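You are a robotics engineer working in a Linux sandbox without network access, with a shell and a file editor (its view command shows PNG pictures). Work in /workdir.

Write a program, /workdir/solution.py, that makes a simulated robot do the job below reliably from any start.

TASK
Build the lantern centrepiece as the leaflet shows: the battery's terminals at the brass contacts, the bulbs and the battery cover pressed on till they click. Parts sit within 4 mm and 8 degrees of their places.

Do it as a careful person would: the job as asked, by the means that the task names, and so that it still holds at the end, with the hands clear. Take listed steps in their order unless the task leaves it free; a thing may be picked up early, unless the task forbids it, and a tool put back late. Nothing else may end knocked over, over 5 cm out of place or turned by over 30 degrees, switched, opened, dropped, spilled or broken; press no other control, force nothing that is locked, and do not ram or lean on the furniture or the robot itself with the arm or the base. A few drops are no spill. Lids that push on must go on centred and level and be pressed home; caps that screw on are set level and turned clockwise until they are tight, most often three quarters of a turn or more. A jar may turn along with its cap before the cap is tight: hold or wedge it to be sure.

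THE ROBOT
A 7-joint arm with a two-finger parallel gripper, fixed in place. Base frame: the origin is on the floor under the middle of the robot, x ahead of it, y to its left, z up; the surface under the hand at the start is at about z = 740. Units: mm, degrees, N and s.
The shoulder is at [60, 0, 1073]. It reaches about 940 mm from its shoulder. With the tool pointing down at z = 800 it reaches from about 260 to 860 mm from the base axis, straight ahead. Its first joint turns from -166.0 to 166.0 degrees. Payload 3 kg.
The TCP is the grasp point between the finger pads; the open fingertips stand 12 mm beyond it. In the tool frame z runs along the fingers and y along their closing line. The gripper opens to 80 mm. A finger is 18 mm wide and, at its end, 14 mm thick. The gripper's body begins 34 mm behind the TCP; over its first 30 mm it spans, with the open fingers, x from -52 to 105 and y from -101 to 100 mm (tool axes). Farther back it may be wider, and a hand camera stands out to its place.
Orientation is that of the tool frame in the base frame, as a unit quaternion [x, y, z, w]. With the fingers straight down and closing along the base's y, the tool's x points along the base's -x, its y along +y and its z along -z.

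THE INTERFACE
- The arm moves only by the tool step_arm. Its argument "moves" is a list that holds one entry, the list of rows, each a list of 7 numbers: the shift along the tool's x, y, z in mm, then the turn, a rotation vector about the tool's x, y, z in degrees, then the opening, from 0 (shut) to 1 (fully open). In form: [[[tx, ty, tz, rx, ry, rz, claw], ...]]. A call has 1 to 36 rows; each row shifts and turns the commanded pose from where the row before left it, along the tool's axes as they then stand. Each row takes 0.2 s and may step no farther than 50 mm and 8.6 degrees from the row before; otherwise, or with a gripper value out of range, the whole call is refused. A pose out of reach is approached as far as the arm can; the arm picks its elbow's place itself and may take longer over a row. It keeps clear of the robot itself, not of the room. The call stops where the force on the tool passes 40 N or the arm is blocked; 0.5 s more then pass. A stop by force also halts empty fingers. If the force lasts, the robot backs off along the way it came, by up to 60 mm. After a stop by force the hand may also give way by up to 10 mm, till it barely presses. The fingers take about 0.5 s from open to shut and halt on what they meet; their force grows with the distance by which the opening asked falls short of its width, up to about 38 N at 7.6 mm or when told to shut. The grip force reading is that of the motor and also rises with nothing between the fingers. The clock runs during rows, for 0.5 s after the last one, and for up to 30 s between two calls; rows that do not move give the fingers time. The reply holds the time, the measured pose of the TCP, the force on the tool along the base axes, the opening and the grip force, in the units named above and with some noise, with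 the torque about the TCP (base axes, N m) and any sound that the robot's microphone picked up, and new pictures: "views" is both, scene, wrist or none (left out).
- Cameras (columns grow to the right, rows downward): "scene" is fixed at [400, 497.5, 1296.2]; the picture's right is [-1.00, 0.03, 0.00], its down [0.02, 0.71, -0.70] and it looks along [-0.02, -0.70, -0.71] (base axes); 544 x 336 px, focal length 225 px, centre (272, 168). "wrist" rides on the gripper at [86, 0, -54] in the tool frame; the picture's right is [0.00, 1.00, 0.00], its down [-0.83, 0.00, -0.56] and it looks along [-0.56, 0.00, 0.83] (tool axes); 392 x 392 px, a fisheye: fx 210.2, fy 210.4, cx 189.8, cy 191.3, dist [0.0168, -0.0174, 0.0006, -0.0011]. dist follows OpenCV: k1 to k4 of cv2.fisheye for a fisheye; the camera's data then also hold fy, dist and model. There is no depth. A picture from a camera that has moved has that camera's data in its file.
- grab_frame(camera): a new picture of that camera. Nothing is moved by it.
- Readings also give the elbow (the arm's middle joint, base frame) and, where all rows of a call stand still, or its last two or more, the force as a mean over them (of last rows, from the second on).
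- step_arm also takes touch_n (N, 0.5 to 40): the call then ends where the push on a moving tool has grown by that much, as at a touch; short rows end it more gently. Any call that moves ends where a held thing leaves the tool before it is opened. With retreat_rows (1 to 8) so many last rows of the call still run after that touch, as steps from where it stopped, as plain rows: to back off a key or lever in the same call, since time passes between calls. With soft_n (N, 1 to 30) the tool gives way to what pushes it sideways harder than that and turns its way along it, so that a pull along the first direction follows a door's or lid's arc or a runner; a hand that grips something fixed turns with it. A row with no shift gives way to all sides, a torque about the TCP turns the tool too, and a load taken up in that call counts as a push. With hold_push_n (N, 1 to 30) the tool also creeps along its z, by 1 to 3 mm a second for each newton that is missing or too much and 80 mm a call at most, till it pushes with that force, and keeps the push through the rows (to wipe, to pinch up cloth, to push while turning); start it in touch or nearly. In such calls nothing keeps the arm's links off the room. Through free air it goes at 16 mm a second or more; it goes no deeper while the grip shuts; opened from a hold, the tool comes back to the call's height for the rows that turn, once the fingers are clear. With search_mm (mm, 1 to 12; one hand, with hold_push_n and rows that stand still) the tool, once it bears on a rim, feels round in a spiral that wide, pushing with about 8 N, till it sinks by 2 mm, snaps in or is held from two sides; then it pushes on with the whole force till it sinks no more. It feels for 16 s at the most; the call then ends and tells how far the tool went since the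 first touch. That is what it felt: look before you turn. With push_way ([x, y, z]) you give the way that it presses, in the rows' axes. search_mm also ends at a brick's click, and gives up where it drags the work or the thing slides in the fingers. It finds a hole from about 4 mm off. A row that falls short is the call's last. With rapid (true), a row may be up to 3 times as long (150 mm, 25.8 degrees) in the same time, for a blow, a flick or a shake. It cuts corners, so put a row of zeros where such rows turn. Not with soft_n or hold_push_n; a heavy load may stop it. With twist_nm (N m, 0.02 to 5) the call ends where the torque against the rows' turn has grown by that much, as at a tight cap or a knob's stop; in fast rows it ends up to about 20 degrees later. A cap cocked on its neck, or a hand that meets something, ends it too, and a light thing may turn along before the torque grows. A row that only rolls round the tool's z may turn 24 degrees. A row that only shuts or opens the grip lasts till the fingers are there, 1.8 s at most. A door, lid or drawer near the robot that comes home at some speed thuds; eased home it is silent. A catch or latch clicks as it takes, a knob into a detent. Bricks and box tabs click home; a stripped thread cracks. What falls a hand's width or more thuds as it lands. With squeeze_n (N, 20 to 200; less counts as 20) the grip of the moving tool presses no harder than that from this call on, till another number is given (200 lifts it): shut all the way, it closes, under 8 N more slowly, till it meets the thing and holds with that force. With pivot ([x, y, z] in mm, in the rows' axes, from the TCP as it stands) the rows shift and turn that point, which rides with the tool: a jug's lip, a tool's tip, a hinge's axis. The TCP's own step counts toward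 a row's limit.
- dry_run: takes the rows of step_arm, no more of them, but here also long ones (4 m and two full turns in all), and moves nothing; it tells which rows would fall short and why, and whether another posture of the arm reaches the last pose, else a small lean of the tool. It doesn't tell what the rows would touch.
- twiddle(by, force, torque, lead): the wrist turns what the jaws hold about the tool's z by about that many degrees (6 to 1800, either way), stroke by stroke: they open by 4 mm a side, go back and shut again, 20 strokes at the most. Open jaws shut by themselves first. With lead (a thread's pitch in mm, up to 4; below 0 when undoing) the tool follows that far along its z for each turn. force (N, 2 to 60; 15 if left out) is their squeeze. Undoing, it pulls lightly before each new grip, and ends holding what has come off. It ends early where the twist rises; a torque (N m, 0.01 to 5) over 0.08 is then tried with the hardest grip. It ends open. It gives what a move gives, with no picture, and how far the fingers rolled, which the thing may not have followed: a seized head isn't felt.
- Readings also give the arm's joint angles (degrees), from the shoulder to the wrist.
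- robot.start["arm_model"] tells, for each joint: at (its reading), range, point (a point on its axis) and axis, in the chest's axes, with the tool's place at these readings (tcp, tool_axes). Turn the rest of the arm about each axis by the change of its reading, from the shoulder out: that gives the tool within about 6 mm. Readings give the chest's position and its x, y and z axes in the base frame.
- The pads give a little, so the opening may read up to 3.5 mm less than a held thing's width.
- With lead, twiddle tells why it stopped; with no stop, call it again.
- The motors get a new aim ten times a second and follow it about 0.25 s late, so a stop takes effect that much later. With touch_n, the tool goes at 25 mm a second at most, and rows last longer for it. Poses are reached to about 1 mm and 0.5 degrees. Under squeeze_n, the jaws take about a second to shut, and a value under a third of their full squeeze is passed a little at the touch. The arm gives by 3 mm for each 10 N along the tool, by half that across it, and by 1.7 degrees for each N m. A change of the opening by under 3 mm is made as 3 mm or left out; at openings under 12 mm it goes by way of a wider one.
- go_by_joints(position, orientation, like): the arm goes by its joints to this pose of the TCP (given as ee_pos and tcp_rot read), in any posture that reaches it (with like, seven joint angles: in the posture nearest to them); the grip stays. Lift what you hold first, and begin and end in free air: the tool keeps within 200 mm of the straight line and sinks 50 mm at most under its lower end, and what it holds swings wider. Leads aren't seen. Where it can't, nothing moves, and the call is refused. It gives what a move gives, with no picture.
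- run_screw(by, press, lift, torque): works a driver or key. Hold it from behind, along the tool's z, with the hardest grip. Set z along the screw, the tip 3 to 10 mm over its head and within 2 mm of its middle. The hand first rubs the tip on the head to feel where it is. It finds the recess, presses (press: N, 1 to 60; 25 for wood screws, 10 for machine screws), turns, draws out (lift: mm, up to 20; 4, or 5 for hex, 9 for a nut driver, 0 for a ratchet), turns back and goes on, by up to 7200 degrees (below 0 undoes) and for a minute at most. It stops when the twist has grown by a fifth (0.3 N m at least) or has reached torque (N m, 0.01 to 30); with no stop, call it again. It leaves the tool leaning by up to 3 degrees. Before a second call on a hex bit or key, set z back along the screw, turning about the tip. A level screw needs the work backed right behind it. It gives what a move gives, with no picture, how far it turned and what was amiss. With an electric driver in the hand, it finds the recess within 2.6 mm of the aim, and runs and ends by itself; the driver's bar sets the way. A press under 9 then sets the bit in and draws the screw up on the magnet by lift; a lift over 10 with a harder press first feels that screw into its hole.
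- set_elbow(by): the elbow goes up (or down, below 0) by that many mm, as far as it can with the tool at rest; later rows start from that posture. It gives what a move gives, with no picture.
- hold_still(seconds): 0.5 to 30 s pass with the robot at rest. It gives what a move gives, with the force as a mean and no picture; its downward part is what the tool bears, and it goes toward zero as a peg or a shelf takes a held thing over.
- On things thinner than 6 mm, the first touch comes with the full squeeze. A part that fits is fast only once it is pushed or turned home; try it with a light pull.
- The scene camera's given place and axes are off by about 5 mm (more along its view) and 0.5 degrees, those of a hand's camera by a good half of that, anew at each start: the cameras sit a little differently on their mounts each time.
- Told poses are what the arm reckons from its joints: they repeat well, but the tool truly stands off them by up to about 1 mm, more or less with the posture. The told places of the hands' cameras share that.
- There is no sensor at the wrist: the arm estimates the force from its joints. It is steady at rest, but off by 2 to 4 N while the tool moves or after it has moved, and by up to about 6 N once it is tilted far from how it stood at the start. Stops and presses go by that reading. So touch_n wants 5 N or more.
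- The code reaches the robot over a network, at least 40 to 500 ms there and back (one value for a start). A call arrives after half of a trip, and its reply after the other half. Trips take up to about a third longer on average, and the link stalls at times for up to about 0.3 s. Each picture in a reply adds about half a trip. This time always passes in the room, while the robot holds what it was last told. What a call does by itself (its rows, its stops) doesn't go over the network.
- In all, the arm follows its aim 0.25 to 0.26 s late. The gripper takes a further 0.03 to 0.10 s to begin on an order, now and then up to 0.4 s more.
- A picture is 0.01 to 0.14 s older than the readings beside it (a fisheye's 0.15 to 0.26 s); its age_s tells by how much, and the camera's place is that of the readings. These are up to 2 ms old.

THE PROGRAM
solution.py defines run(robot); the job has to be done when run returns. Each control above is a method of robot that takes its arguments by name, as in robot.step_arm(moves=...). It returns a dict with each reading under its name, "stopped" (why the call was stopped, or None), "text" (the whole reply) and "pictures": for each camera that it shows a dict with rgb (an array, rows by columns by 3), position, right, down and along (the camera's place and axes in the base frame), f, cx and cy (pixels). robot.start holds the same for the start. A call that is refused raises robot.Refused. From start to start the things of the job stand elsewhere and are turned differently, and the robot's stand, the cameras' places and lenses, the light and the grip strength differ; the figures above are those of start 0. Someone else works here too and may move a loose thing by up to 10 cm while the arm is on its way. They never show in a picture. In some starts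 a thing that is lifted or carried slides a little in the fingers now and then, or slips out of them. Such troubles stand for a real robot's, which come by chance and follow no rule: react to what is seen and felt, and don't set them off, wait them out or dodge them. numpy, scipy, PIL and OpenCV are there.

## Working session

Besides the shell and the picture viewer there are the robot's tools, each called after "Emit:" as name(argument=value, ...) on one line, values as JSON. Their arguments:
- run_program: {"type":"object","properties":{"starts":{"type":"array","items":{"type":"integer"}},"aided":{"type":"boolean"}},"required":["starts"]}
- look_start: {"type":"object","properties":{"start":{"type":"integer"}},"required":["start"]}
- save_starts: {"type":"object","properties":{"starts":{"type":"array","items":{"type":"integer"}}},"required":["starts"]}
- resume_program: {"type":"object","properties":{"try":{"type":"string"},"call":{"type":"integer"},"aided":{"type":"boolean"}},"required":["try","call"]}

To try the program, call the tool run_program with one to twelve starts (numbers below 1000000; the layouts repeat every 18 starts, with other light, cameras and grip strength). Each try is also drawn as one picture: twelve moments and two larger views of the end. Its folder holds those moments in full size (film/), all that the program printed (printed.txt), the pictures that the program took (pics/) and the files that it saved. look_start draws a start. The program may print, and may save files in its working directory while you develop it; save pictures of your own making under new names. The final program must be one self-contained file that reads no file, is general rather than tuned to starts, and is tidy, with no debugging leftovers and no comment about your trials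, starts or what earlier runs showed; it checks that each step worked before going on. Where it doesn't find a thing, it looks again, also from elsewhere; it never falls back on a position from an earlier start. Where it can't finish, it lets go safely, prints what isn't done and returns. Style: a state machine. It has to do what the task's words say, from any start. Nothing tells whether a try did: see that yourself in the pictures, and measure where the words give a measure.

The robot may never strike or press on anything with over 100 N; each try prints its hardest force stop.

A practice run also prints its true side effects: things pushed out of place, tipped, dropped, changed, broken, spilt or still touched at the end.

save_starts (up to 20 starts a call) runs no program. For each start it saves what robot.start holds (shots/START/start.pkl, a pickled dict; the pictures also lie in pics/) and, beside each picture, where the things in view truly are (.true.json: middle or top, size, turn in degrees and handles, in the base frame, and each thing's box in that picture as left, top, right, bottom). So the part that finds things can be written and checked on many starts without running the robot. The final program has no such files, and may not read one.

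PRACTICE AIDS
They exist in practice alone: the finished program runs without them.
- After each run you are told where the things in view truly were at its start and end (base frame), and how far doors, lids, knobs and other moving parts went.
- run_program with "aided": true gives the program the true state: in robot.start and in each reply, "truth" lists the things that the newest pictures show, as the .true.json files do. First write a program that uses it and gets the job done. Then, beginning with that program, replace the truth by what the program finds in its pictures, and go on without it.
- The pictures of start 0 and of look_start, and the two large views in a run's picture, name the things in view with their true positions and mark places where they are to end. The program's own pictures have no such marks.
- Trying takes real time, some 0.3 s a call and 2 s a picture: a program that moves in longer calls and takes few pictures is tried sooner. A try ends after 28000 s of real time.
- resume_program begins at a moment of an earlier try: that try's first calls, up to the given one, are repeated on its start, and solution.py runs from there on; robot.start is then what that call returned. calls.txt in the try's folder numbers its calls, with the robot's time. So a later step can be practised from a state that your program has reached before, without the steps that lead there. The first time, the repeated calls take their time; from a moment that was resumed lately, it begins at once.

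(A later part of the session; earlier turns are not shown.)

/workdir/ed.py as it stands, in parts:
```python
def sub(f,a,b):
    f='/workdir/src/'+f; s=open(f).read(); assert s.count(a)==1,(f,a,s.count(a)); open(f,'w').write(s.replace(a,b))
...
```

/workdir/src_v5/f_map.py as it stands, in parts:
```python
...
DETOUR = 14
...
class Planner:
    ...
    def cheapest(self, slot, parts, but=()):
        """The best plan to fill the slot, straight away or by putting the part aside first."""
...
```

```bash
cd /workdir && sed -n 1080,1205p solution.py; echo ......; sed -n 1360,1530p solution.py
```

```text
    points = points[np.argsort(-norm(points - MIDDLE[kind], axis=1))]
    return points[np.unique((points / spacing).round(), axis=0, return_index=True)[1]]


def cloud(things):
    return np.vstack([np.zeros((0, 3))] + [apply(thing.pose, skin(thing.kind)) for thing in things])


# Boxes in the tool's frame, as ranges of x, y and z: body, connector, camera and its stalk.
BODY = np.array([[(-32, 32), (-103, 103), (-100, -34)], [(-54, -30), (-45, 45), (-105, -47)],
                 [(72, 106), (-20, 20), (-80, -47)], [(30, 95), (-20, 20), (-105, -62)]], float)
# The same with no allowance for its rounded edges, for grips that can be had no other way.
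LEAN_BODY = BODY + [5, -5]


def finger_boxes(least, most):
    """The room that the fingers take while their gap goes from `most` to `least`."""
    return np.array([[(-9, 9), sorted([side * (least / 2 + inner), side * (most / 2 + outer)]), z]
                     for side in (-1, 1) for inner, outer, z in ((0, 14.5, (-8, 12)), (5, 28, (-34, -7)))], float)


def held_box(held):
    points = apply(held.pose, skin(held.kind))
    return np.stack([points.min(0), points.max(0)], 1)[None]


def box_clearance(tools, boxes, points):
    """For each pose of the tool, the least distance (up to 60) from its boxes to the points."""
    least = np.full(len(tools), 60.0)
    middles, halves = boxes.mean(2), np.ptp(boxes, axis=2) / 2
    bound = (norm(middles, axis=1) + norm(halves, axis=1)).max() + 60
    for k, tool in enumerate(tools):
        offsets = points - tool[:3, 3]
        local = offsets[np.einsum("ij,ij->i", offsets, offsets) < bound ** 2] @ tool[:3, :3]
        if len(local):
            outside = np.maximum(abs(local[:, None] - middles) - halves, 0)
            least[k] = min(60, np.sqrt(np.einsum("ijk,ijk->ij", outside, outside).min()))
    return least


def lowest(tools, boxes):
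    """The height of the boxes' lowest corner for each pose of the tool."""
    corners = np.vstack([box(*ranges) for ranges in boxes])
    return (tools[:, 2, :3] @ corners.T).min(1) + tools[:, 2, 3]


@dataclass
class Stance:
    """A pose of the tool, the arm's joints for it, and how much it is disliked."""
    tool: np.ndarray
    joints: np.ndarray
    cost: float


class Space:
    """Where the arm can be among the things on the table; poses near the `shunned` ones are disliked."""

    def __init__(self, kinematics, table, things, shunned):
        self.kinematics, self.table, self.things, self.shunned = kinematics, table, things, shunned

    def arm_clearance(self, joints, points):
        """How far the wrist and the forearm stay from the points, the table and the robot's own column."""
        tools, joint_points, _ = self.kinematics.forward(joints)
        elbow, wrist = joint_points[:, 3], joint_points[:, 5]
        balls = np.stack([tools[:, :3, 3] - behind * tools[:, :3, 2] for behind in (124, 166, 207, 248)]
                         + [wrist + share * (elbow - wrist) for share in (0, 0.2, 0.4)], 1)
        radii = np.array([50, 56, 56, 52, 85, 80, 70])
        least = np.minimum(balls[..., 2] - self.table, norm((balls - self.kinematics.shoulder)[..., :2], axis=2) - 65)
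        least[:, 5:] = balls[:, 5:, 2] - self.table
        if len(points):
            least = np.minimum(least, KDTree(points).query(balls, distance_upper_bound=160)[0])
        return (least - radii).min(1)

    def stances(self, tools, width, touched, rise=GATE, body=BODY):
        """For each pose, a Stance if the hand can come down to it and work on `touched` there, else None."""
        tools = np.array(tools)
        joints, good = self.kinematics.inverse(tools)
        good[good] = self.kinematics.inverse(shift(z=rise) @ tools[good], joints[good])[1] if good.any() else []
        room = np.where(good, lowest(tools, body) - self.table, -1)
        everything, others = cloud(self.things), cloud([t for t in self.things if t not in touched])
        fingers = finger_boxes(width, open_gap(width))
        if good.any():
            room[good] = np.minimum(room[good], self.arm_clearance(joints[good], everything))
        for z in (0, 25, 55):
            for boxes, points in ((fingers, others), (body, everything)):
                good = room > 3
                room[good] = np.minimum(room[good], box_clearance(shift(z=z) @ tools[good], boxes, points))
        to_limit = np.minimum(joints - self.kinematics.low, self.kinematics.high - joints).min(1)
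        costs = (np.maximum(18 - room, 0) ** 2 / 12 + np.maximum(62 - joints[:, 3], 0) / 4
                 + np.maximum(25 - to_limit, 0) / 2 + abs(joints[:, 6] + 30) / 150 + abs(joints[:, 4]) / 60
                 + np.maximum(abs(joints[:, 2]) - 15, 0) / 4)
        for tool in self.shunned:
            offsets = inv(tool) @ tools
            costs += 10 * ((norm(offsets[:, :3, 3], axis=1) < 30) & (np.einsum("nii->n", offsets) > 3.75))
        return [Stance(*entry) if fits else None for fits, *entry in zip(room > 3, tools, joints, costs)]

    def route(self, start, start_joints, goal, gap, held):
        """Two poses over the start and the goal between which the arm swings clear of everything."""
        points = cloud(self.things)
        boxes = np.vstack([BODY, finger_boxes(gap, gap)] + ([held_box(held)] if held else []))
        ends, postures = np.array([start, goal.tool]), np.array([start_joints, goal.joints])
        inward = unit((self.kinematics.shoulder - ends[:, :3, 3]) * [1, 1, 0])
        for level, drawn_in in product(ends[:, 2, 3].min() + np.arange(0, 300, 30), (0, 60, 130)):
            raised = ends.copy()
            raised[:, 2, 3] = np.maximum(raised[:, 2, 3], level)
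            far = norm((ends[:, :3, 3] - self.kinematics.shoulder)[:, :2], axis=1) > 640
            raised[:, :3, 3] += drawn_in * inward * far[:, None]
            joints, good = self.kinematics.inverse(raised, postures)
            if not good.all():
                continue
            swing = np.linspace(*joints, 24)
            tools = self.kinematics.forward(swing)[0]
            ramps = np.vstack([np.linspace(end, top, 5)[1:] for end, top in zip(ends, raised)])
            room = np.minimum(box_clearance(tools, boxes, points), lowest(tools, boxes) - self.table - 25)
            if min(room.min(), self.arm_clearance(swing, points).min()) > 20:
                if not drawn_in or box_clearance(ramps, boxes, points).min() > 8:
                    return raised[0], swing, raised[1]
        raise Trouble("no free way for the arm")


def open_gap(width):
    return min(width + 19, 78)


def best(choices):
    return min(filter(None, choices), key=lambda choice: choice.cost, default=None)
......
        for z in (0, 4, 8):
            pose, shares = locate(Thing(slot.kind, shift(z=z) @ seat), views, (1, 1, 1.5, 0, 0, 0.5), others)
            found.append((shares.max(initial=0) - 0.015 * z, pose[2, 3] - seat[2, 3]))
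        share, height = max(found)
        return height if share > 0.33 else None


# ---------------------------------------------------------------- planning

DETOUR = 14


@dataclass
class Plan:
    """How to take a part, and whether it is to be put aside rather than fitted."""
    part: Thing
    grip: Grip
    stance: Stance
    cost: float
    aside: bool = False

    @property
    def rough(self):
        """Whether it is uncertain how the part will lie once it is put aside."""
        return self.part.stray or self.grip.askew != 0 or self.grip.set_down is not None


class Planner:
    """Chooses parts, grips and stances."""

    def __init__(self, kinematics, bench):
        self.kinematics, self.bench, self.shunned = kinematics, bench, []

    def space(self, *but):
        return Space(self.kinematics, self.bench.table, self.bench.things(*but), self.shunned)

    def placings(self, held, width, poses, touched, but=()):
        """Stances that bring the held thing into each of these poses."""
        return self.space(*but).stances([pose @ inv(held.pose) for pose in poses], width, touched, GATE - 25)

    def release_height(self, tool):
        """How far over this pose the tool must stop to keep its fingertips off the foot."""
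        return max(0, self.bench.foot.pose[2, 3] + FOOT_TOP + TIP_ROOM + tip_depth(tool) - tool[2, 3])

    def fitting_stance(self, slot, held, width, but=()):
        """The best way to hold this thing into its slot, or None."""
        seat = self.bench.seat(slot)
        seat = shift(z=self.release_height(seat @ inv(held.pose))) @ seat
        poses = [seat @ turn(z=yaw) for yaw in slot.turns]
        return best(self.placings(held, width, poses, self.bench.right_at(slot), but))

    def pressing_stance(self, slot):
        """The best way to set the closed fingertips on top of the slot's part, or None."""
        under_top = slot.part.pose @ shift(z=extent(slot.part.shape)[1][2] - 5)
        leans = list(product(range(0, 360, 15), (0, 12, -12, 24, -24)))
        tools = [under_top @ hand(yaw, tilt) @ shift(z=-17) for yaw, tilt in leans]
        stances = self.space().stances(tools, 0, self.bench.right_at(slot) + [slot.part], 60)
        return best(stance and replace(stance, cost=stance.cost + abs(tilt))
                    for stance, (_, tilt) in zip(stances, leans))

    def ways_to_take(self, part, but=(), touched=()):
        floor = floor_under(part.centre, self.bench.foot)
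        touched = [part, *touched] + ([self.bench.foot] if floor > self.bench.table + 1 else [])
        plans, options = [], grips(part, floor)
        for width in {grip.width for grip in options}:
            group = [grip for grip in options if grip.width == width]
            stances = self.space(*but).stances([grip.on(part) for grip in group], width, touched,
                                               body=LEAN_BODY if group[0].snug else BODY)
            plans += [Plan(part, grip, stance, grip.cost + stance.cost)
                      for grip, stance in zip(group, stances) if stance]
        return sorted(plans, key=lambda plan: plan.cost)

    def direct_plan(self, slot, plans, but=()):
        """The cheapest of these plans by which their part also goes into the slot."""
        chosen, tried = None, set()
        for plan in plans:
            cost = plan.cost + plan.grip.fitting_cost
            key = tuple((plan.grip.pose[2] if slot.round else plan.grip.pose).round(2).flat)
            if cost < (chosen.cost if chosen else np.inf) and key not in tried:
                tried.add(key)
                held = Thing(slot.kind, inv(plan.grip.pose))
                stance = self.fitting_stance(slot, held, plan.grip.width, [plan.part, *but])
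                chosen = best([chosen, stance and replace(plan, cost=cost + stance.cost)])
        return chosen

    def cheapest(self, slot, parts, but=()):
        """The best plan to fill the slot, straight away or by putting the part aside first."""
        ways = [self.ways_to_take(part, but) for part in parts]
        direct = best(self.direct_plan(slot, plans, but) for plans in ways)
        if direct and (direct.cost < DETOUR or slot.tries > 2):
            return direct
        take = best(sum(ways, []))
        seated = Thing(slot.kind, self.bench.seat(slot))
        place = best(self.ways_to_take(seated, [*parts, *but], self.bench.right_at(slot)))
        return best([direct, take and place and replace(take, cost=take.cost + DETOUR + place.cost, aside=True)])

    def plan(self, slot, parts):
        """The next thing to take for this slot: a stray, one of the parts, or another that is in their way."""
        stray = best(sum((self.ways_to_take(thing) for thing in self.bench.loose if thing.stray), []))
        if stray:
            return replace(stray, aside=True)
        plan = self.cheapest(slot, parts)
        if plan and plan.cost < 3 * DETOUR:
            return plan
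        movable = [thing for thing in self.bench.loose if thing.kind != "holder" and thing not in parts]
        ideal = self.cheapest(slot, parts, movable)
        if not ideal:
            return plan

        def distance(thing):
            return min(norm(thing.centre - spot) for spot in (ideal.part.centre, self.bench.seat(slot)[:3, 3]))

        blockers = sorted((thing for thing in movable if distance(thing) < 330), key=distance, reverse=True)
        for thing in list(blockers):
            fewer = [other for other in blockers if other is not thing]
            trial = self.cheapest(slot, [ideal.part], fewer)
            if trial and trial.cost < ideal.cost + DETOUR:
                blockers = fewer
        take = best(sum(map(self.ways_to_take, blockers), []))
        return best([plan, take and replace(take, cost=take.cost + ideal.cost + DETOUR * len(blockers), aside=True)])

    def free_spots(self):
        """Places on the table that are easy to reach, the roomiest first."""
        sides = ConvexHull(self.bench.ground).equations
        spots = np.array([self.kinematics.around_shoulder(bearing, radius, self.bench.table)[:3, 3]
                          for bearing, radius in product(range(-90, 91, 4), range(380, 700, 25))])
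        spots = spots[(spots[:, :2] @ sides[:, :2].T + sides[:, 2]).max(1) < -10]
        room = KDTree(cloud(self.bench.things())[:, :2]).query(spots[:, :2])[0]
        remote = abs(norm((spots - self.kinematics.shoulder)[:, :2], axis=1) - 500)
        return spots[np.argsort(remote / 6 - np.minimum(room, 130))]

    def parking_stance(self, slot, width):
        """The best way to set the held thing down so that it is good to take again, or None."""
        held = self.bench.held
        to_hand = heading(-held.pose[2, :3])
        attitudes = [pose @ turn(z=0 if pose[2, 2] > 0.8 else heading(pose[2, :3]) - to_hand)
                     for pose, _ in resting_poses(held.kind)[:1 if held.kind in ANGULAR else None]]
        choices = []
        for spot, attitude in product(self.free_spots()[:30:3], attitudes[::-1 if held.kind == "bulb" else 1]):
            for stance in self.stances_to_set_down(spot, attitude, width)[:3]:
                plans = self.ways_to_take(Thing(held.kind, stance.tool @ held.pose))
                again = self.direct_plan(slot, plans) if held.kind == slot.kind else best(plans)
                choices.append(replace(stance, cost=stance.cost + (again.cost if again else 100)))
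            if choices and best(choices).cost < 8 + len(choices):
                break
        return best(choices)

    def tipping_stance(self, tilt, width):
        """The best way to let the held thing go at the table with the hand at or near this tilt, or None."""
        held = self.bench.held
        for share in (1, 0.93, 0.8, 0):
            attitude = grounded(held.kind, hand(0, share * tilt) @ held.pose)
            tool = attitude @ inv(held.pose)
            lift = max(0, 7 - lowest(tool[None], BODY)[0], TIP_ROOM + tip_depth(tool) - tool[2, 3])
            stance = best(sum((self.stances_to_set_down(spot + lift * UP, attitude, width)
                               for spot in self.free_spots()[:30:4]), []))
            if stance:
                return stance
        return None

    def stances_to_set_down(self, spot, attitude, width):
        """Stances that set the held thing on the spot in this attitude, turned any way; the best first."""
        poses = [shift(*spot) @ turn(z=yaw) @ attitude for yaw in range(0, 360, 30)]
        return sorted(filter(None, self.placings(self.bench.held, width, poses, ())), key=lambda stance: stance.cost)


# ---------------------------------------------------------------- the job

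class State(Enum):
    SURVEY = auto()
    CALIBRATE = auto()
```

```bash
cd /workdir && python - <<'E'
from ed import sub
sub('f_map.py','''            trial = self.cheapest(slot, [ideal.part], fewer)
            if trial and trial.cost < ideal.cost + DETOUR:
''','''            left_there = self.cheapest(slot, [ideal.part], fewer)
            if left_there and left_there.cost < ideal.cost + DETOUR:
''')
E
./build.sh && python lint.py && python -c "import solution" && rm -rf src_v5 && cp -r src src_v5 && md5sum solution.py && tail -5 solution.py
```

```text
2027 lines
ddfa36da24c5371215e86b608dd67260  solution.py
        return State.DONE


def run(robot):
    Builder(robot).run()
```

Emit:
run_program(starts=[200,201,202,203,204,205,206,207,208,209,210,211])

```text
start 200: the program ran to its end; ended at 876 s after 693 calls; force stops 0; side effects: none; picture: runs/030_start200/film.png
truly, at the start (base frame, mm): oak centrepiece foot middle [465.0, 116.0, 754.0], turned 176.0 degrees; short stem middle [676.0, 282.0, 769.0], turned -126.0 degrees; small white lantern middle [649.0, -253.0, 763.0], turned -128.0 degrees; medium stem middle [733.0, 296.0, 781.0], turned 180.0 degrees; small yellow lantern middle [525.0, -28.0, 763.0], turned 180.0 degrees; long stem middle [518.0, 611.0, 794.0], turned -114.0 degrees; small red lantern middle [600.0, -54.0, 763.0], turned 90.0 degrees; medium stem middle [819.0, 443.0, 781.0], turned 178.0 degrees; small yellow lantern middle [674.0, -136.0, 763.0], turned -59.0 degrees; short stem middle [516.0, 243.0, 769.0], turned -139.0 degrees; small white lantern middle [447.0, -225.0, 763.0], turned 38.0 degrees; block battery middle [727.0, 18.0, 748.0], turned 2.0 degrees; lantern bulb middle [609.0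, 239.0, 748.0], turned 20.0 degrees; lantern bulb middle [432.0, 373.0, 748.0], turned 26.0 degrees; lantern bulb middle [496.0, 457.0, 748.0], turned 19.0 degrees; lantern bulb middle [572.0, 343.0, 748.0], turned -165.0 degrees
truly, at the end (base frame, mm): oak centrepiece foot middle [465.0, 116.0, 754.0], turned 176.0 degrees; small white lantern middle [323.0, 95.0, 821.0], turned 94.0 degrees; medium stem middle [532.0, 80.0, 789.0], turned 145.0 degrees; small yellow lantern middle [393.0, 90.0, 846.0], turned 100.0 degrees; long stem middle [463.0, 85.0, 802.0], turned -150.0 degrees; small red lantern middle [462.0, 85.0, 871.0], turned 72.0 degrees; medium stem middle [393.0, 90.0, 789.0], turned -1.0 degrees; small yellow lantern middle [531.0, 80.0, 846.0], turned -49.0 degrees; small white lantern middle [603.0, 76.0, 821.0], turned 66.0 degrees; lantern bulb middle [393.0, 90.0, 838.0], turned 101.0 degrees; lantern bulb middle [323.0, 94.0, 813.0], turned 88.0 degrees; battery cover middle [466.0, 138.0, 776.0], turned 176.0 degrees
battery fitted
medium stem put aside
cover fitted
short stem fitted
short stem fitted
medium stem fitted
the medium stem has slid in the fingers
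medium stem fitted
long stem fitted
bulb fitted
bulb fitted
bulb fitted
bulb fitted
bulb fitted
white lantern fitted
white lantern fitted
yellow lantern fitted
yellow lantern fitted
red lantern fitted
The centrepiece is built.

start 201: the program ran to its end; ended at 949 s after 767 calls; force stops 0; side effects: none; picture: runs/030_start201/film.png
truly, at the start (base frame, mm): oak centrepiece foot middle [605.0, 138.0, 754.0], turned -99.0 degrees; short stem middle [606.0, 575.0, 769.0], turned -60.0 degrees; small white lantern middle [810.0, -115.0, 763.0], turned -71.0 degrees; medium stem middle [753.0, 134.0, 781.0], turned 22.0 degrees; small yellow lantern middle [610.0, -99.0, 763.0], turned -50.0 degrees; long stem middle [712.0, 581.0, 794.0], turned -128.0 degrees; small red lantern middle [696.0, -126.0, 763.0], turned -100.0 degrees; medium stem middle [759.0, 244.0, 781.0], turned 17.0 degrees; small yellow lantern middle [791.0, -258.0, 763.0], turned 39.0 degrees; short stem middle [842.0, 191.0, 769.0], turned 159.0 degrees; small white lantern middle [700.0, -303.0, 763.0], turned 48.0 degrees; block battery middle [853.0, 68.0, 748.0], turned 101.0 degrees; lantern bulb middle [480.0, 298.0, 748.0], turned -62.0 degrees; lantern bulb middle [593.0, 361.0, 748.0], turned 16.0 degrees; lantern bulb middle [625.0, 495.0, 748.0], turned -42.0 degrees; lantern bulb middle [684.0, 383.0, 748.0], turned -97.0 degrees
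truly, at the end (base frame, mm): oak centrepiece foot middle [605.0, 138.0, 754.0], turned -99.0 degrees; short stem middle [612.0, -5.0, 777.0], turned -116.0 degrees; small white lantern middle [612.0, -5.0, 821.0], turned -49.0 degrees; medium stem middle [646.0, 203.0, 789.0], turned 32.0 degrees; small yellow lantern middle [623.0, 64.0, 846.0], turned -106.0 degrees; long stem middle [635.0, 134.0, 802.0], turned 14.0 degrees; small red lantern middle [636.0, 133.0, 871.0], turned -65.0 degrees; medium stem middle [623.0, 64.0, 789.0], turned 11.0 degrees; small yellow lantern middle [648.0, 203.0, 846.0], turned 72.0 degrees; short stem middle [657.0, 272.0, 777.0], turned -165.0 degrees; small white lantern middle [658.0, 272.0, 821.0], turned 97.0 degrees; battery cover middle [583.0, 142.0, 776.0], turned 81.0 degrees; stem holder middle [820.0, 460.0, 750.0], turned -90.0 degrees
battery fitted
medium stem put aside
short stem put aside
cover fitted
short stem fitted
short stem fitted
medium stem fitted
medium stem fitted
long stem fitted
bulb fitted
bulb fitted
bulb put aside
bulb fitted
bulb fitted
bulb put aside
bulb fitted
white lantern fitted
white lantern fitted
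yellow lantern fitted
yellow lantern fitted
red lantern fitted
The centrepiece is built.

start 202: the program ran to its end; ended at 806 s after 657 calls; force stops 0; side effects: none; picture: runs/030_start202/film.png
truly, at the start (base frame, mm): oak centrepiece foot middle [442.0, 150.0, 754.0], turned -179.0 degrees; short stem middle [639.0, 320.0, 769.0], turned -59.0 degrees; small white lantern middle [557.0, -214.0, 763.0], turned -134.0 degrees; medium stem middle [617.0, 562.0, 781.0], turned 179.0 degrees; small yellow lantern middle [491.0, -49.0, 763.0], turned 36.0 degrees; long stem middle [426.0, 355.0, 794.0], turned -83.0 degrees; small red lantern middle [753.0, -99.0, 763.0], turned 107.0 degrees; medium stem middle [665.0, 385.0, 781.0], turned -136.0 degrees; small yellow lantern middle [722.0, -238.0, 763.0], turned 127.0 degrees; short stem middle [751.0, 119.0, 769.0], turned -24.0 degrees; small white lantern middle [351.0, -202.0, 763.0], turned -42.0 degrees; block battery middle [635.0, -58.0, 748.0], turned -134.0 degrees; lantern bulb middle [438.0, 259.0, 748.0], turned -74.0 degrees; lantern bulb middle [460.0, 408.0, 748.0], turned -29.0 degrees; lantern bulb middle [383.0, 434.0, 748.0], turned -161.0 degrees; lantern bulb middle [580.0, 241.0, 754.0], turned 56.0 degrees
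truly, at the end (base frame, mm): oak centrepiece foot middle [442.0, 151.0, 754.0], turned -179.0 degrees; short stem middle [302.0, 119.0, 777.0], turned 120.0 degrees; small white lantern middle [583.0, 121.0, 821.0], turned -105.0 degrees; medium stem middle [373.0, 120.0, 789.0], turned -26.0 degrees; small yellow lantern middle [373.0, 120.0, 846.0], turned 37.0 degrees; long stem middle [442.0, 120.0, 802.0], turned -120.0 degrees; small red lantern middle [443.0, 120.0, 871.0], turned 123.0 degrees; medium stem middle [513.0, 121.0, 789.0], turned -151.0 degrees; small yellow lantern middle [513.0, 121.0, 846.0], turned 140.0 degrees; small white lantern middle [302.0, 120.0, 821.0], turned 35.0 degrees; lantern bulb middle [302.0, 119.0, 813.0], turned 89.0 degrees; lantern bulb middle [373.0, 120.0, 838.0], turned 105.0 degrees; battery cover middle [442.0, 173.0, 776.0], turned -179.0 degrees; stem holder middle [720.0, 410.0, 750.0], turned -90.0 degrees
battery fitted
cover fitted
short stem fitted
short stem fitted
medium stem fitted
medium stem fitted
long stem fitted
bulb fitted
bulb fitted
bulb fitted
bulb fitted
bulb fitted
white lantern fitted
white lantern fitted
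yellow lantern fitted
yellow lantern fitted
red lantern fitted
The centrepiece is built.

start 203: the program ran to its end; ended at 1097 s after 744 calls; force stops 0; side effects: none; picture: runs/030_start203/film.png
truly, at the start (base frame, mm): oak centrepiece foot middle [541.0, 136.0, 754.0], turned -87.0 degrees; short stem middle [462.0, 403.0, 769.0], turned -8.0 degrees; small white lantern middle [560.0, -202.0, 763.0], turned 174.0 degrees; medium stem middle [556.0, 448.0, 781.0], turned -174.0 degrees; small yellow lantern middle [565.0, -99.0, 763.0], turned -108.0 degrees; long stem middle [799.0, 506.0, 794.0], turned 129.0 degrees; small red lantern middle [669.0, 12.0, 763.0], turned -177.0 degrees; medium stem middle [620.0, 550.0, 781.0], turned 11.0 degrees; small yellow lantern middle [806.0, -95.0, 763.0], turned -75.0 degrees; short stem middle [739.0, 285.0, 769.0], turned -43.0 degrees; small white lantern middle [652.0, -276.0, 763.0], turned -108.0 degrees; block battery middle [749.0, 16.0, 748.0], turned -17.0 degrees; lantern bulb middle [620.0, 383.0, 754.0], turned 91.0 degrees; lantern bulb middle [518.0, 517.0, 748.0], turned 12.0 degrees; lantern bulb middle [567.0, 627.0, 748.0], turned 85.0 degrees; lantern bulb middle [578.0, 371.0, 748.0], turned -176.0 degrees
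truly, at the end (base frame, mm): oak centrepiece foot middle [541.0, 136.0, 754.0], turned -87.0 degrees; short stem middle [579.0, -3.0, 777.0], turned -40.0 degrees; small white lantern middle [579.0, -3.0, 821.0], turned -123.0 degrees; medium stem middle [568.0, 208.0, 789.0], turned 155.0 degrees; small yellow lantern middle [576.0, 68.0, 846.0], turned -118.0 degrees; long stem middle [572.0, 137.0, 802.0], turned -61.0 degrees; small red lantern middle [572.0, 136.0, 871.0], turned 63.0 degrees; medium stem middle [575.0, 68.0, 789.0], turned -34.0 degrees; small yellow lantern middle [567.0, 208.0, 846.0], turned -41.0 degrees; small white lantern middle [564.0, 277.0, 821.0], turned -43.0 degrees; battery cover middle [519.0, 134.0, 776.0], turned 93.0 degrees; stem holder middle [720.0, 460.0, 750.0], turned -90.0 degrees
battery fitted
cover fitted
short stem fitted
short stem fitted
medium stem fitted
medium stem fitted
long stem fitted
bulb fitted
bulb fitted
bulb put aside
bulb fitted
bulb put aside
bulb fitted
bulb put aside
bulb fitted
white lantern fitted
white lantern fitted
yellow lantern fitted
yellow lantern fitted
red lantern fitted
The centrepiece is built.

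start 204: the program ran to its end; ended at 1473 s after 1210 calls; force stops 0; side effects: none; picture: runs/030_start204/film.png
truly, at the start (base frame, mm): oak centrepiece foot middle [465.0, 148.0, 754.0], turned -170.0 degrees; short stem middle [548.0, 575.0, 769.0], turned -169.0 degrees; small white lantern middle [671.0, -206.0, 763.0], turned 29.0 degrees; medium stem middle [676.0, 143.0, 781.0], turned 101.0 degrees; small yellow lantern middle [413.0, -20.0, 763.0], turned -115.0 degrees; long stem middle [584.0, 486.0, 794.0], turned 80.0 degrees; small red lantern middle [520.0, -56.0, 763.0], turned -20.0 degrees; medium stem middle [617.0, 592.0, 781.0], turned 51.0 degrees; small yellow lantern middle [678.0, -51.0, 763.0], turned -84.0 degrees; short stem middle [778.0, 328.0, 769.0], turned 172.0 degrees; small white lantern middle [605.0, -54.0, 763.0], turned 92.0 degrees; block battery middle [724.0, 82.0, 748.0], turned -3.0 degrees; lantern bulb middle [459.0, 270.0, 748.0], turned -126.0 degrees; lantern bulb middle [579.0, 312.0, 748.0], turned 95.0 degrees; lantern bulb middle [492.0, 356.0, 748.0], turned 116.0 degrees; lantern bulb middle [521.0, 294.0, 748.0], turned -179.0 degrees
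truly, at the end (base frame, mm): oak centrepiece foot middle [465.0, 148.0, 754.0], turned -170.0 degrees; small white lantern middle [671.0, -206.0, 763.0], turned 29.0 degrees; small yellow lantern middle [413.0, -20.0, 763.0], turned -115.0 degrees; medium stem middle [402.0, 105.0, 789.0], turned 164.0 degrees; small yellow lantern middle [678.0, -51.0, 763.0], turned -84.0 degrees; short stem middle [333.0, 93.0, 777.0], turned -50.0 degrees; small white lantern middle [605.0, -54.0, 763.0], turned 92.0 degrees; lantern bulb middle [333.0, 93.0, 813.0], turned 88.0 degrees
grasp: the battery is no longer between the fingers
battery put aside
the battery has slid in the fingers
battery fitted
cover fitted
short stem fitted
short stem fitted
medium stem fitted
medium stem fitted
long stem fitted
bulb fitted
bulb fitted
insert: the medium stem is not seen in its hole
the medium stem is out of its hole
bulb put aside
Not done: medium stem not fitted, bulb not fitted, bulb not fitted, bulb not fitted, white lantern not fitted, white lantern not fitted, yellow lantern not fitted, yellow lantern not fitted, red lantern not fitted

start 205: the program ran to its end; ended at 924 s after 753 calls; force stops 0; side effects: none; picture: runs/030_start205/film.png
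truly, at the start (base frame, mm): oak centrepiece foot middle [570.0, 73.0, 754.0], turned 99.0 degrees; short stem middle [665.0, 502.0, 769.0], turned -10.0 degrees; small white lantern middle [782.0, -257.0, 763.0], turned -103.0 degrees; medium stem middle [661.0, 450.0, 781.0], turned -25.0 degrees; small yellow lantern middle [541.0, -187.0, 763.0], turned -22.0 degrees; long stem middle [476.0, 307.0, 794.0], turned -30.0 degrees; small red lantern middle [666.0, -169.0, 763.0], turned -157.0 degrees; medium stem middle [650.0, 300.0, 781.0], turned -151.0 degrees; small yellow lantern middle [825.0, -133.0, 763.0], turned -133.0 degrees; short stem middle [724.0, 59.0, 769.0], turned 104.0 degrees; small white lantern middle [616.0, -328.0, 763.0], turned 31.0 degrees; block battery middle [720.0, -2.0, 748.0], turned 3.0 degrees; lantern bulb middle [571.0, 372.0, 748.0], turned -170.0 degrees; lantern bulb middle [646.0, 348.0, 748.0], turned 2.0 degrees; lantern bulb middle [567.0, 416.0, 748.0], turned 35.0 degrees; lantern bulb middle [702.0, 357.0, 748.0], turned 93.0 degrees
truly, at the end (base frame, mm): oak centrepiece foot middle [570.0, 73.0, 754.0], turned 99.0 degrees; short stem middle [519.0, 207.0, 777.0], turned -60.0 degrees; small white lantern middle [520.0, 207.0, 821.0], turned -49.0 degrees; medium stem middle [551.0, -1.0, 789.0], turned -64.0 degrees; small yellow lantern middle [552.0, -1.0, 846.0], turned 18.0 degrees; long stem middle [540.0, 68.0, 802.0], turned -64.0 degrees; small red lantern middle [540.0, 68.0, 871.0], turned -99.0 degrees; medium stem middle [530.0, 137.0, 789.0], turned -161.0 degrees; small yellow lantern middle [529.0, 137.0, 846.0], turned -78.0 degrees; short stem middle [561.0, -71.0, 777.0], turned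 86.0 degrees; small white lantern middle [562.0, -71.0, 821.0], turned 101.0 degrees; lantern bulb middle [530.0, 137.0, 838.0], turned 10.0 degrees; battery cover middle [593.0, 76.0, 776.0], turned 99.0 degrees; stem holder middle [770.0, 410.0, 750.0], turned -90.0 degrees
battery fitted
cover fitted
short stem fitted
short stem fitted
medium stem fitted
medium stem fitted
long stem fitted
bulb put aside
bulb fitted
bulb put aside
bulb fitted
bulb fitted
bulb put aside
bulb fitted
bulb put aside
bulb fitted
white lantern fitted
white lantern fitted
yellow lantern fitted
yellow lantern fitted
red lantern fitted
The centrepiece is built.

start 206: the program ran to its end; ended at 933 s after 746 calls; force stops 0; side effects: none; picture: runs/030_start206/film.png
truly, at the start (base frame, mm): oak centrepiece foot middle [531.0, 134.0, 754.0], turned 3.0 degrees; short stem middle [627.0, 384.0, 769.0], turned 35.0 degrees; small white lantern middle [628.0, -196.0, 763.0], turned 162.0 degrees; medium stem middle [565.0, 505.0, 781.0], turned -154.0 degrees; small yellow lantern middle [499.0, -47.0, 763.0], turned 137.0 degrees; long stem middle [854.0, 377.0, 794.0], turned -32.0 degrees; small red lantern middle [642.0, -40.0, 763.0], turned -163.0 degrees; medium stem middle [648.0, 558.0, 781.0], turned 123.0 degrees; small yellow lantern middle [758.0, -169.0, 763.0], turned -174.0 degrees; short stem middle [687.0, 377.0, 769.0], turned 83.0 degrees; small white lantern middle [484.0, -173.0, 763.0], turned -13.0 degrees; block battery middle [733.0, -11.0, 748.0], turned -74.0 degrees; lantern bulb middle [557.0, 311.0, 748.0], turned 111.0 degrees; lantern bulb middle [398.0, 321.0, 748.0], turned 12.0 degrees; lantern bulb middle [411.0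, 550.0, 748.0], turned -109.0 degrees; lantern bulb middle [547.0, 437.0, 748.0], turned -35.0 degrees
truly, at the end (base frame, mm): oak centrepiece foot middle [531.0, 135.0, 754.0], turned 3.0 degrees; small white lantern middle [389.0, 156.0, 821.0], turned 179.0 degrees; medium stem middle [459.0, 161.0, 789.0], turned 180.0 degrees; small yellow lantern middle [599.0, 169.0, 846.0], turned 141.0 degrees; long stem middle [529.0, 165.0, 802.0], turned 152.0 degrees; small red lantern middle [529.0, 165.0, 871.0], turned -161.0 degrees; medium stem middle [599.0, 169.0, 789.0], turned 113.0 degrees; small yellow lantern middle [459.0, 161.0, 846.0], turned -158.0 degrees; short stem middle [669.0, 173.0, 777.0], turned 73.0 degrees; small white lantern middle [668.0, 174.0, 821.0], turned 19.0 degrees; lantern bulb middle [389.0, 157.0, 813.0], turned 103.0 degrees; battery cover middle [532.0, 112.0, 776.0], turned -177.0 degrees; stem holder middle [720.0, 460.0, 750.0], turned -90.0 degrees
the battery is not where it was seen
battery fitted
cover fitted
short stem fitted
short stem fitted
medium stem fitted
medium stem fitted
long stem fitted
pressing the bulb home
bulb fitted
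bulb fitted
pressing the bulb home
bulb fitted
bulb fitted
pressing the bulb home
bulb fitted
white lantern fitted
white lantern fitted
yellow lantern fitted
yellow lantern fitted
red lantern fitted
The centrepiece is built.

start 207: the program ran to its end; ended at 879 s after 649 calls; force stops 0; side effects: none; picture: runs/030_start207/film.png
truly, at the start (base frame, mm): oak centrepiece foot middle [467.0, 41.0, 754.0], turned -115.0 degrees; short stem middle [645.0, 100.0, 769.0], turned -17.0 degrees; small white lantern middle [715.0, -272.0, 763.0], turned 109.0 degrees; medium stem middle [770.0, 164.0, 781.0], turned -29.0 degrees; small yellow lantern middle [480.0, -207.0, 763.0], turned -51.0 degrees; long stem middle [642.0, 450.0, 794.0], turned -3.0 degrees; small red lantern middle [733.0, -149.0, 763.0], turned -167.0 degrees; medium stem middle [718.0, 545.0, 781.0], turned 51.0 degrees; small yellow lantern middle [863.0, -209.0, 763.0], turned 139.0 degrees; short stem middle [667.0, 285.0, 769.0], turned 23.0 degrees; small white lantern middle [716.0, -363.0, 763.0], turned -170.0 degrees; block battery middle [782.0, 23.0, 748.0], turned 178.0 degrees; lantern bulb middle [472.0, 325.0, 748.0], turned 107.0 degrees; lantern bulb middle [601.0, 395.0, 748.0], turned -3.0 degrees; lantern bulb middle [551.0, 530.0, 748.0], turned 108.0 degrees; lantern bulb middle [639.0, 354.0, 748.0], turned -143.0 degrees
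truly, at the end (base frame, mm): oak centrepiece foot middle [467.0, 41.0, 754.0], turned -115.0 degrees; short stem middle [435.0, -99.0, 777.0], turned -71.0 degrees; small white lantern middle [555.0, 154.0, 821.0], turned 121.0 degrees; medium stem middle [525.0, 91.0, 789.0], turned -40.0 degrees; small yellow lantern middle [525.0, 91.0, 846.0], turned -2.0 degrees; long stem middle [495.0, 28.0, 802.0], turned -33.0 degrees; small red lantern middle [495.0, 27.0, 871.0], turned -144.0 degrees; medium stem middle [465.0, -35.0, 789.0], turned -153.0 degrees; small yellow lantern middle [465.0, -35.0, 846.0], turned -111.0 degrees; short stem middle [555.0, 154.0, 777.0], turned 22.0 degrees; small white lantern middle [434.0, -98.0, 821.0], turned -133.0 degrees; battery cover middle [447.0, 51.0, 776.0], turned 65.0 degrees
battery fitted
cover fitted
short stem fitted
short stem fitted
medium stem fitted
medium stem fitted
long stem fitted
bulb fitted
bulb fitted
bulb fitted
bulb fitted
bulb fitted
white lantern fitted
white lantern fitted
yellow lantern fitted
yellow lantern fitted
red lantern fitted
The centrepiece is built.

start 208: the program ran to its end; ended at 1076 s after 906 calls; force stops 0; side effects: none; picture: runs/030_start208/film.png
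truly, at the start (base frame, mm): oak centrepiece foot middle [613.0, 98.0, 754.0], turned -91.0 degrees; short stem middle [700.0, 518.0, 769.0], turned -4.0 degrees; small white lantern middle [740.0, -250.0, 763.0], turned -68.0 degrees; medium stem middle [822.0, 256.0, 781.0], turned -25.0 degrees; small yellow lantern middle [607.0, -178.0, 763.0], turned 69.0 degrees; long stem middle [589.0, 578.0, 794.0], turned -7.0 degrees; small red lantern middle [796.0, -104.0, 763.0], turned -78.0 degrees; medium stem middle [557.0, 383.0, 781.0], turned -7.0 degrees; small yellow lantern middle [842.0, -232.0, 763.0], turned -73.0 degrees; short stem middle [701.0, 466.0, 769.0], turned -34.0 degrees; small white lantern middle [524.0, -285.0, 763.0], turned -69.0 degrees; block battery middle [807.0, -8.0, 748.0], turned 155.0 degrees; lantern bulb middle [475.0, 230.0, 748.0], turned -142.0 degrees; lantern bulb middle [501.0, 333.0, 748.0], turned -70.0 degrees; lantern bulb middle [550.0, 435.0, 748.0], turned 170.0 degrees; lantern bulb middle [598.0, 317.0, 748.0], turned -1.0 degrees
truly, at the end (base frame, mm): oak centrepiece foot middle [613.0, 98.0, 754.0], turned -91.0 degrees; short stem middle [640.0, -43.0, 777.0], turned -18.0 degrees; small white lantern middle [740.0, -250.0, 763.0], turned -68.0 degrees; medium stem middle [709.0, 187.0, 751.0], turned -25.0 degrees; small yellow lantern middle [607.0, -178.0, 763.0], turned 69.0 degrees; long stem middle [589.0, 578.0, 794.0], turned -7.0 degrees; small red lantern middle [796.0, -104.0, 763.0], turned -78.0 degrees; medium stem middle [646.0, 167.0, 789.0], turned -22.0 degrees; small yellow lantern middle [842.0, -232.0, 763.0], turned -73.0 degrees; short stem middle [647.0, 237.0, 777.0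], turned -48.0 degrees; small white lantern middle [524.0, -285.0, 763.0], turned -69.0 degrees; lantern bulb middle [475.0, 230.0, 748.0], turned -142.0 degrees; lantern bulb middle [501.0, 333.0, 748.0], turned -70.0 degrees; lantern bulb middle [550.0, 435.0, 748.0], turned 170.0 degrees; lantern bulb middle [598.0, 317.0, 748.0], turned -1.0 degrees; lantern bulb middle [613.0, 370.0, 748.0], turned 71.0 degrees
battery fitted
cover fitted
short stem fitted
short stem fitted
medium stem fitted
grasp: the medium stem is no longer between the fingers
Not done: medium stem not fitted, long stem not fitted, bulb not fitted, bulb not fitted, bulb not fitted, bulb not fitted, bulb not fitted, white lantern not fitted, white lantern not fitted, yellow lantern not fitted, yellow lantern not fitted, red lantern not fitted

start 209: the program ran to its end; ended at 1108 s after 738 calls; force stops 0; side effects: none; picture: runs/030_start209/film.png
truly, at the start (base frame, mm): oak centrepiece foot middle [517.0, 85.0, 754.0], turned -95.0 degrees; short stem middle [520.0, 457.0, 769.0], turned -120.0 degrees; small white lantern middle [706.0, -314.0, 763.0], turned 63.0 degrees; medium stem middle [664.0, 534.0, 781.0], turned -33.0 degrees; small yellow lantern middle [573.0, -144.0, 763.0], turned 47.0 degrees; long stem middle [458.0, 526.0, 794.0], turned -16.0 degrees; small red lantern middle [722.0, -184.0, 763.0], turned -117.0 degrees; medium stem middle [791.0, 293.0, 781.0], turned -59.0 degrees; small yellow lantern middle [829.0, -177.0, 763.0], turned 132.0 degrees; short stem middle [741.0, 564.0, 769.0], turned 78.0 degrees; small white lantern middle [571.0, -251.0, 763.0], turned 101.0 degrees; block battery middle [697.0, 87.0, 748.0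], turned -21.0 degrees; lantern bulb middle [563.0, 310.0, 748.0], turned -175.0 degrees; lantern bulb middle [492.0, 307.0, 748.0], turned 2.0 degrees; lantern bulb middle [576.0, 471.0, 748.0], turned -28.0 degrees; lantern bulb middle [612.0, 336.0, 748.0], turned -25.0 degrees
truly, at the end (base frame, mm): oak centrepiece foot middle [517.0, 85.0, 754.0], turned -95.0 degrees; short stem middle [560.0, 222.0, 777.0], turned 175.0 degrees; small white lantern middle [560.0, 223.0, 821.0], turned 119.0 degrees; medium stem middle [554.0, 152.0, 789.0], turned -57.0 degrees; small yellow lantern middle [554.0, 153.0, 846.0], turned 0.0 degrees; long stem middle [548.0, 83.0, 802.0], turned -61.0 degrees; small red lantern middle [548.0, 83.0, 871.0], turned -77.0 degrees; medium stem middle [541.0, 13.0, 789.0], turned -98.0 degrees; small yellow lantern middle [541.0, 13.0, 846.0], turned 155.0 degrees; short stem middle [535.0, -57.0, 777.0], turned -164.0 degrees; small white lantern middle [535.0, -57.0, 821.0], turned 158.0 degrees; battery cover middle [495.0, 87.0, 776.0], turned -96.0 degrees; stem holder middle [720.0, 360.0, 750.0], turned -90.0 degrees
battery fitted
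cover fitted
short stem fitted
medium stem put aside
short stem fitted
medium stem fitted
medium stem fitted
long stem fitted
bulb fitted
bulb fitted
bulb fitted
bulb put aside
bulb fitted
bulb put aside
bulb fitted
white lantern fitted
white lantern fitted
yellow lantern fitted
yellow lantern fitted
red lantern fitted
The centrepiece is built.

start 210: the program ran to its end; ended at 1163 s after 848 calls; force stops 0; side effects: none; picture: runs/030_start210/film.png
truly, at the start (base frame, mm): oak centrepiece foot middle [591.0, 67.0, 754.0], turned -88.0 degrees; short stem middle [777.0, 275.0, 769.0], turned 175.0 degrees; small white lantern middle [674.0, -401.0, 763.0], turned -130.0 degrees; medium stem middle [579.0, 540.0, 781.0], turned -29.0 degrees; small yellow lantern middle [384.0, -90.0, 763.0], turned -17.0 degrees; long stem middle [850.0, 370.0, 794.0], turned -90.0 degrees; small red lantern middle [572.0, -220.0, 763.0], turned 98.0 degrees; medium stem middle [587.0, 293.0, 781.0], turned 15.0 degrees; small yellow lantern middle [744.0, -243.0, 763.0], turned -151.0 degrees; short stem middle [374.0, 342.0, 769.0], turned 52.0 degrees; small white lantern middle [453.0, -335.0, 763.0], turned 87.0 degrees; block battery middle [711.0, -51.0, 748.0], turned -169.0 degrees; lantern bulb middle [498.0, 131.0, 748.0], turned -71.0 degrees; lantern bulb middle [542.0, 416.0, 748.0], turned -179.0 degrees; lantern bulb middle [537.0, 298.0, 748.0], turned 132.0 degrees; lantern bulb middle [518.0, 349.0, 748.0], turned 108.0 degrees
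truly, at the end (base frame, mm): oak centrepiece foot middle [591.0, 67.0, 754.0], turned -88.0 degrees; short stem middle [627.0, -72.0, 777.0], turned 176.0 degrees; small white lantern middle [617.0, 208.0, 821.0], turned -67.0 degrees; medium stem middle [619.0, 138.0, 789.0], turned -53.0 degrees; small yellow lantern middle [624.0, -3.0, 846.0], turned 26.0 degrees; long stem middle [622.0, 68.0, 802.0], turned 83.0 degrees; small red lantern middle [621.0, 68.0, 871.0], turned 151.0 degrees; medium stem middle [624.0, -2.0, 789.0], turned -13.0 degrees; small yellow lantern middle [619.0, 137.0, 846.0], turned -106.0 degrees; small white lantern middle [627.0, -73.0, 821.0], turned 165.0 degrees; battery cover middle [569.0, 66.0, 776.0], turned -88.0 degrees; stem holder middle [720.0, 360.0, 750.0], turned -90.0 degrees; leaflet middle [911.0, 92.0, 873.0], turned -89.0 degrees
battery fitted
cover fitted
short stem fitted
short stem fitted
medium stem fitted
medium stem fitted
long stem fitted
bulb fitted
carry: the bulb is no longer between the fingers
bulb put aside
bulb fitted
bulb fitted
bulb put aside
bulb fitted
bulb put aside
bulb fitted
white lantern fitted
white lantern fitted
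yellow lantern fitted
yellow lantern fitted
red lantern fitted
The centrepiece is built.

start 211: the program ran to its end; ended at 1000 s after 731 calls; force stops 0; side effects: none; picture: runs/030_start211/film.png
truly, at the start (base frame, mm): oak centrepiece foot middle [480.0, 195.0, 754.0], turned 105.0 degrees; short stem middle [651.0, 508.0, 769.0], turned -179.0 degrees; small white lantern middle [697.0, -171.0, 763.0], turned 172.0 degrees; medium stem middle [643.0, 101.0, 781.0], turned -13.0 degrees; small yellow lantern middle [573.0, -60.0, 763.0], turned -63.0 degrees; long stem middle [576.0, 433.0, 794.0], turned 40.0 degrees; small red lantern middle [728.0, -15.0, 763.0], turned 26.0 degrees; medium stem middle [703.0, 338.0, 781.0], turned 53.0 degrees; small yellow lantern middle [864.0, -110.0, 763.0], turned 20.0 degrees; short stem middle [707.0, 601.0, 769.0], turned 128.0 degrees; small white lantern middle [576.0, -140.0, 763.0], turned -173.0 degrees; block battery middle [757.0, 63.0, 748.0], turned -126.0 degrees; lantern bulb middle [699.0, 448.0, 748.0], turned -14.0 degrees; lantern bulb middle [515.0, 493.0, 748.0], turned 6.0 degrees; lantern bulb middle [623.0, 607.0, 748.0], turned -99.0 degrees; lantern bulb middle [668.0, 395.0, 748.0], turned 55.0 degrees
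truly, at the end (base frame, mm): oak centrepiece foot middle [480.0, 195.0, 754.0], turned 105.0 degrees; short stem middle [487.0, 52.0, 777.0], turned 137.0 degrees; small white lantern middle [487.0, 52.0, 821.0], turned -127.0 degrees; medium stem middle [469.0, 120.0, 789.0], turned -12.0 degrees; small yellow lantern middle [469.0, 119.0, 846.0], turned 14.0 degrees; long stem middle [451.0, 187.0, 802.0], turned 47.0 degrees; small red lantern middle [452.0, 187.0, 871.0], turned 73.0 degrees; medium stem middle [432.0, 254.0, 789.0], turned 82.0 degrees; small yellow lantern middle [432.0, 256.0, 846.0], turned 119.0 degrees; small white lantern middle [414.0, 322.0, 821.0], turned -143.0 degrees; battery cover middle [502.0, 201.0, 776.0], turned 105.0 degrees
battery put aside
battery fitted
the cover has slid in the fingers
cover fitted
short stem fitted
long stem put aside
short stem fitted
medium stem fitted
medium stem fitted
long stem fitted
bulb fitted
bulb fitted
bulb fitted
bulb put aside
bulb fitted
bulb fitted
white lantern fitted
white lantern fitted
yellow lantern fitted
yellow lantern fitted
red lantern fitted
The centrepiece is built.
```

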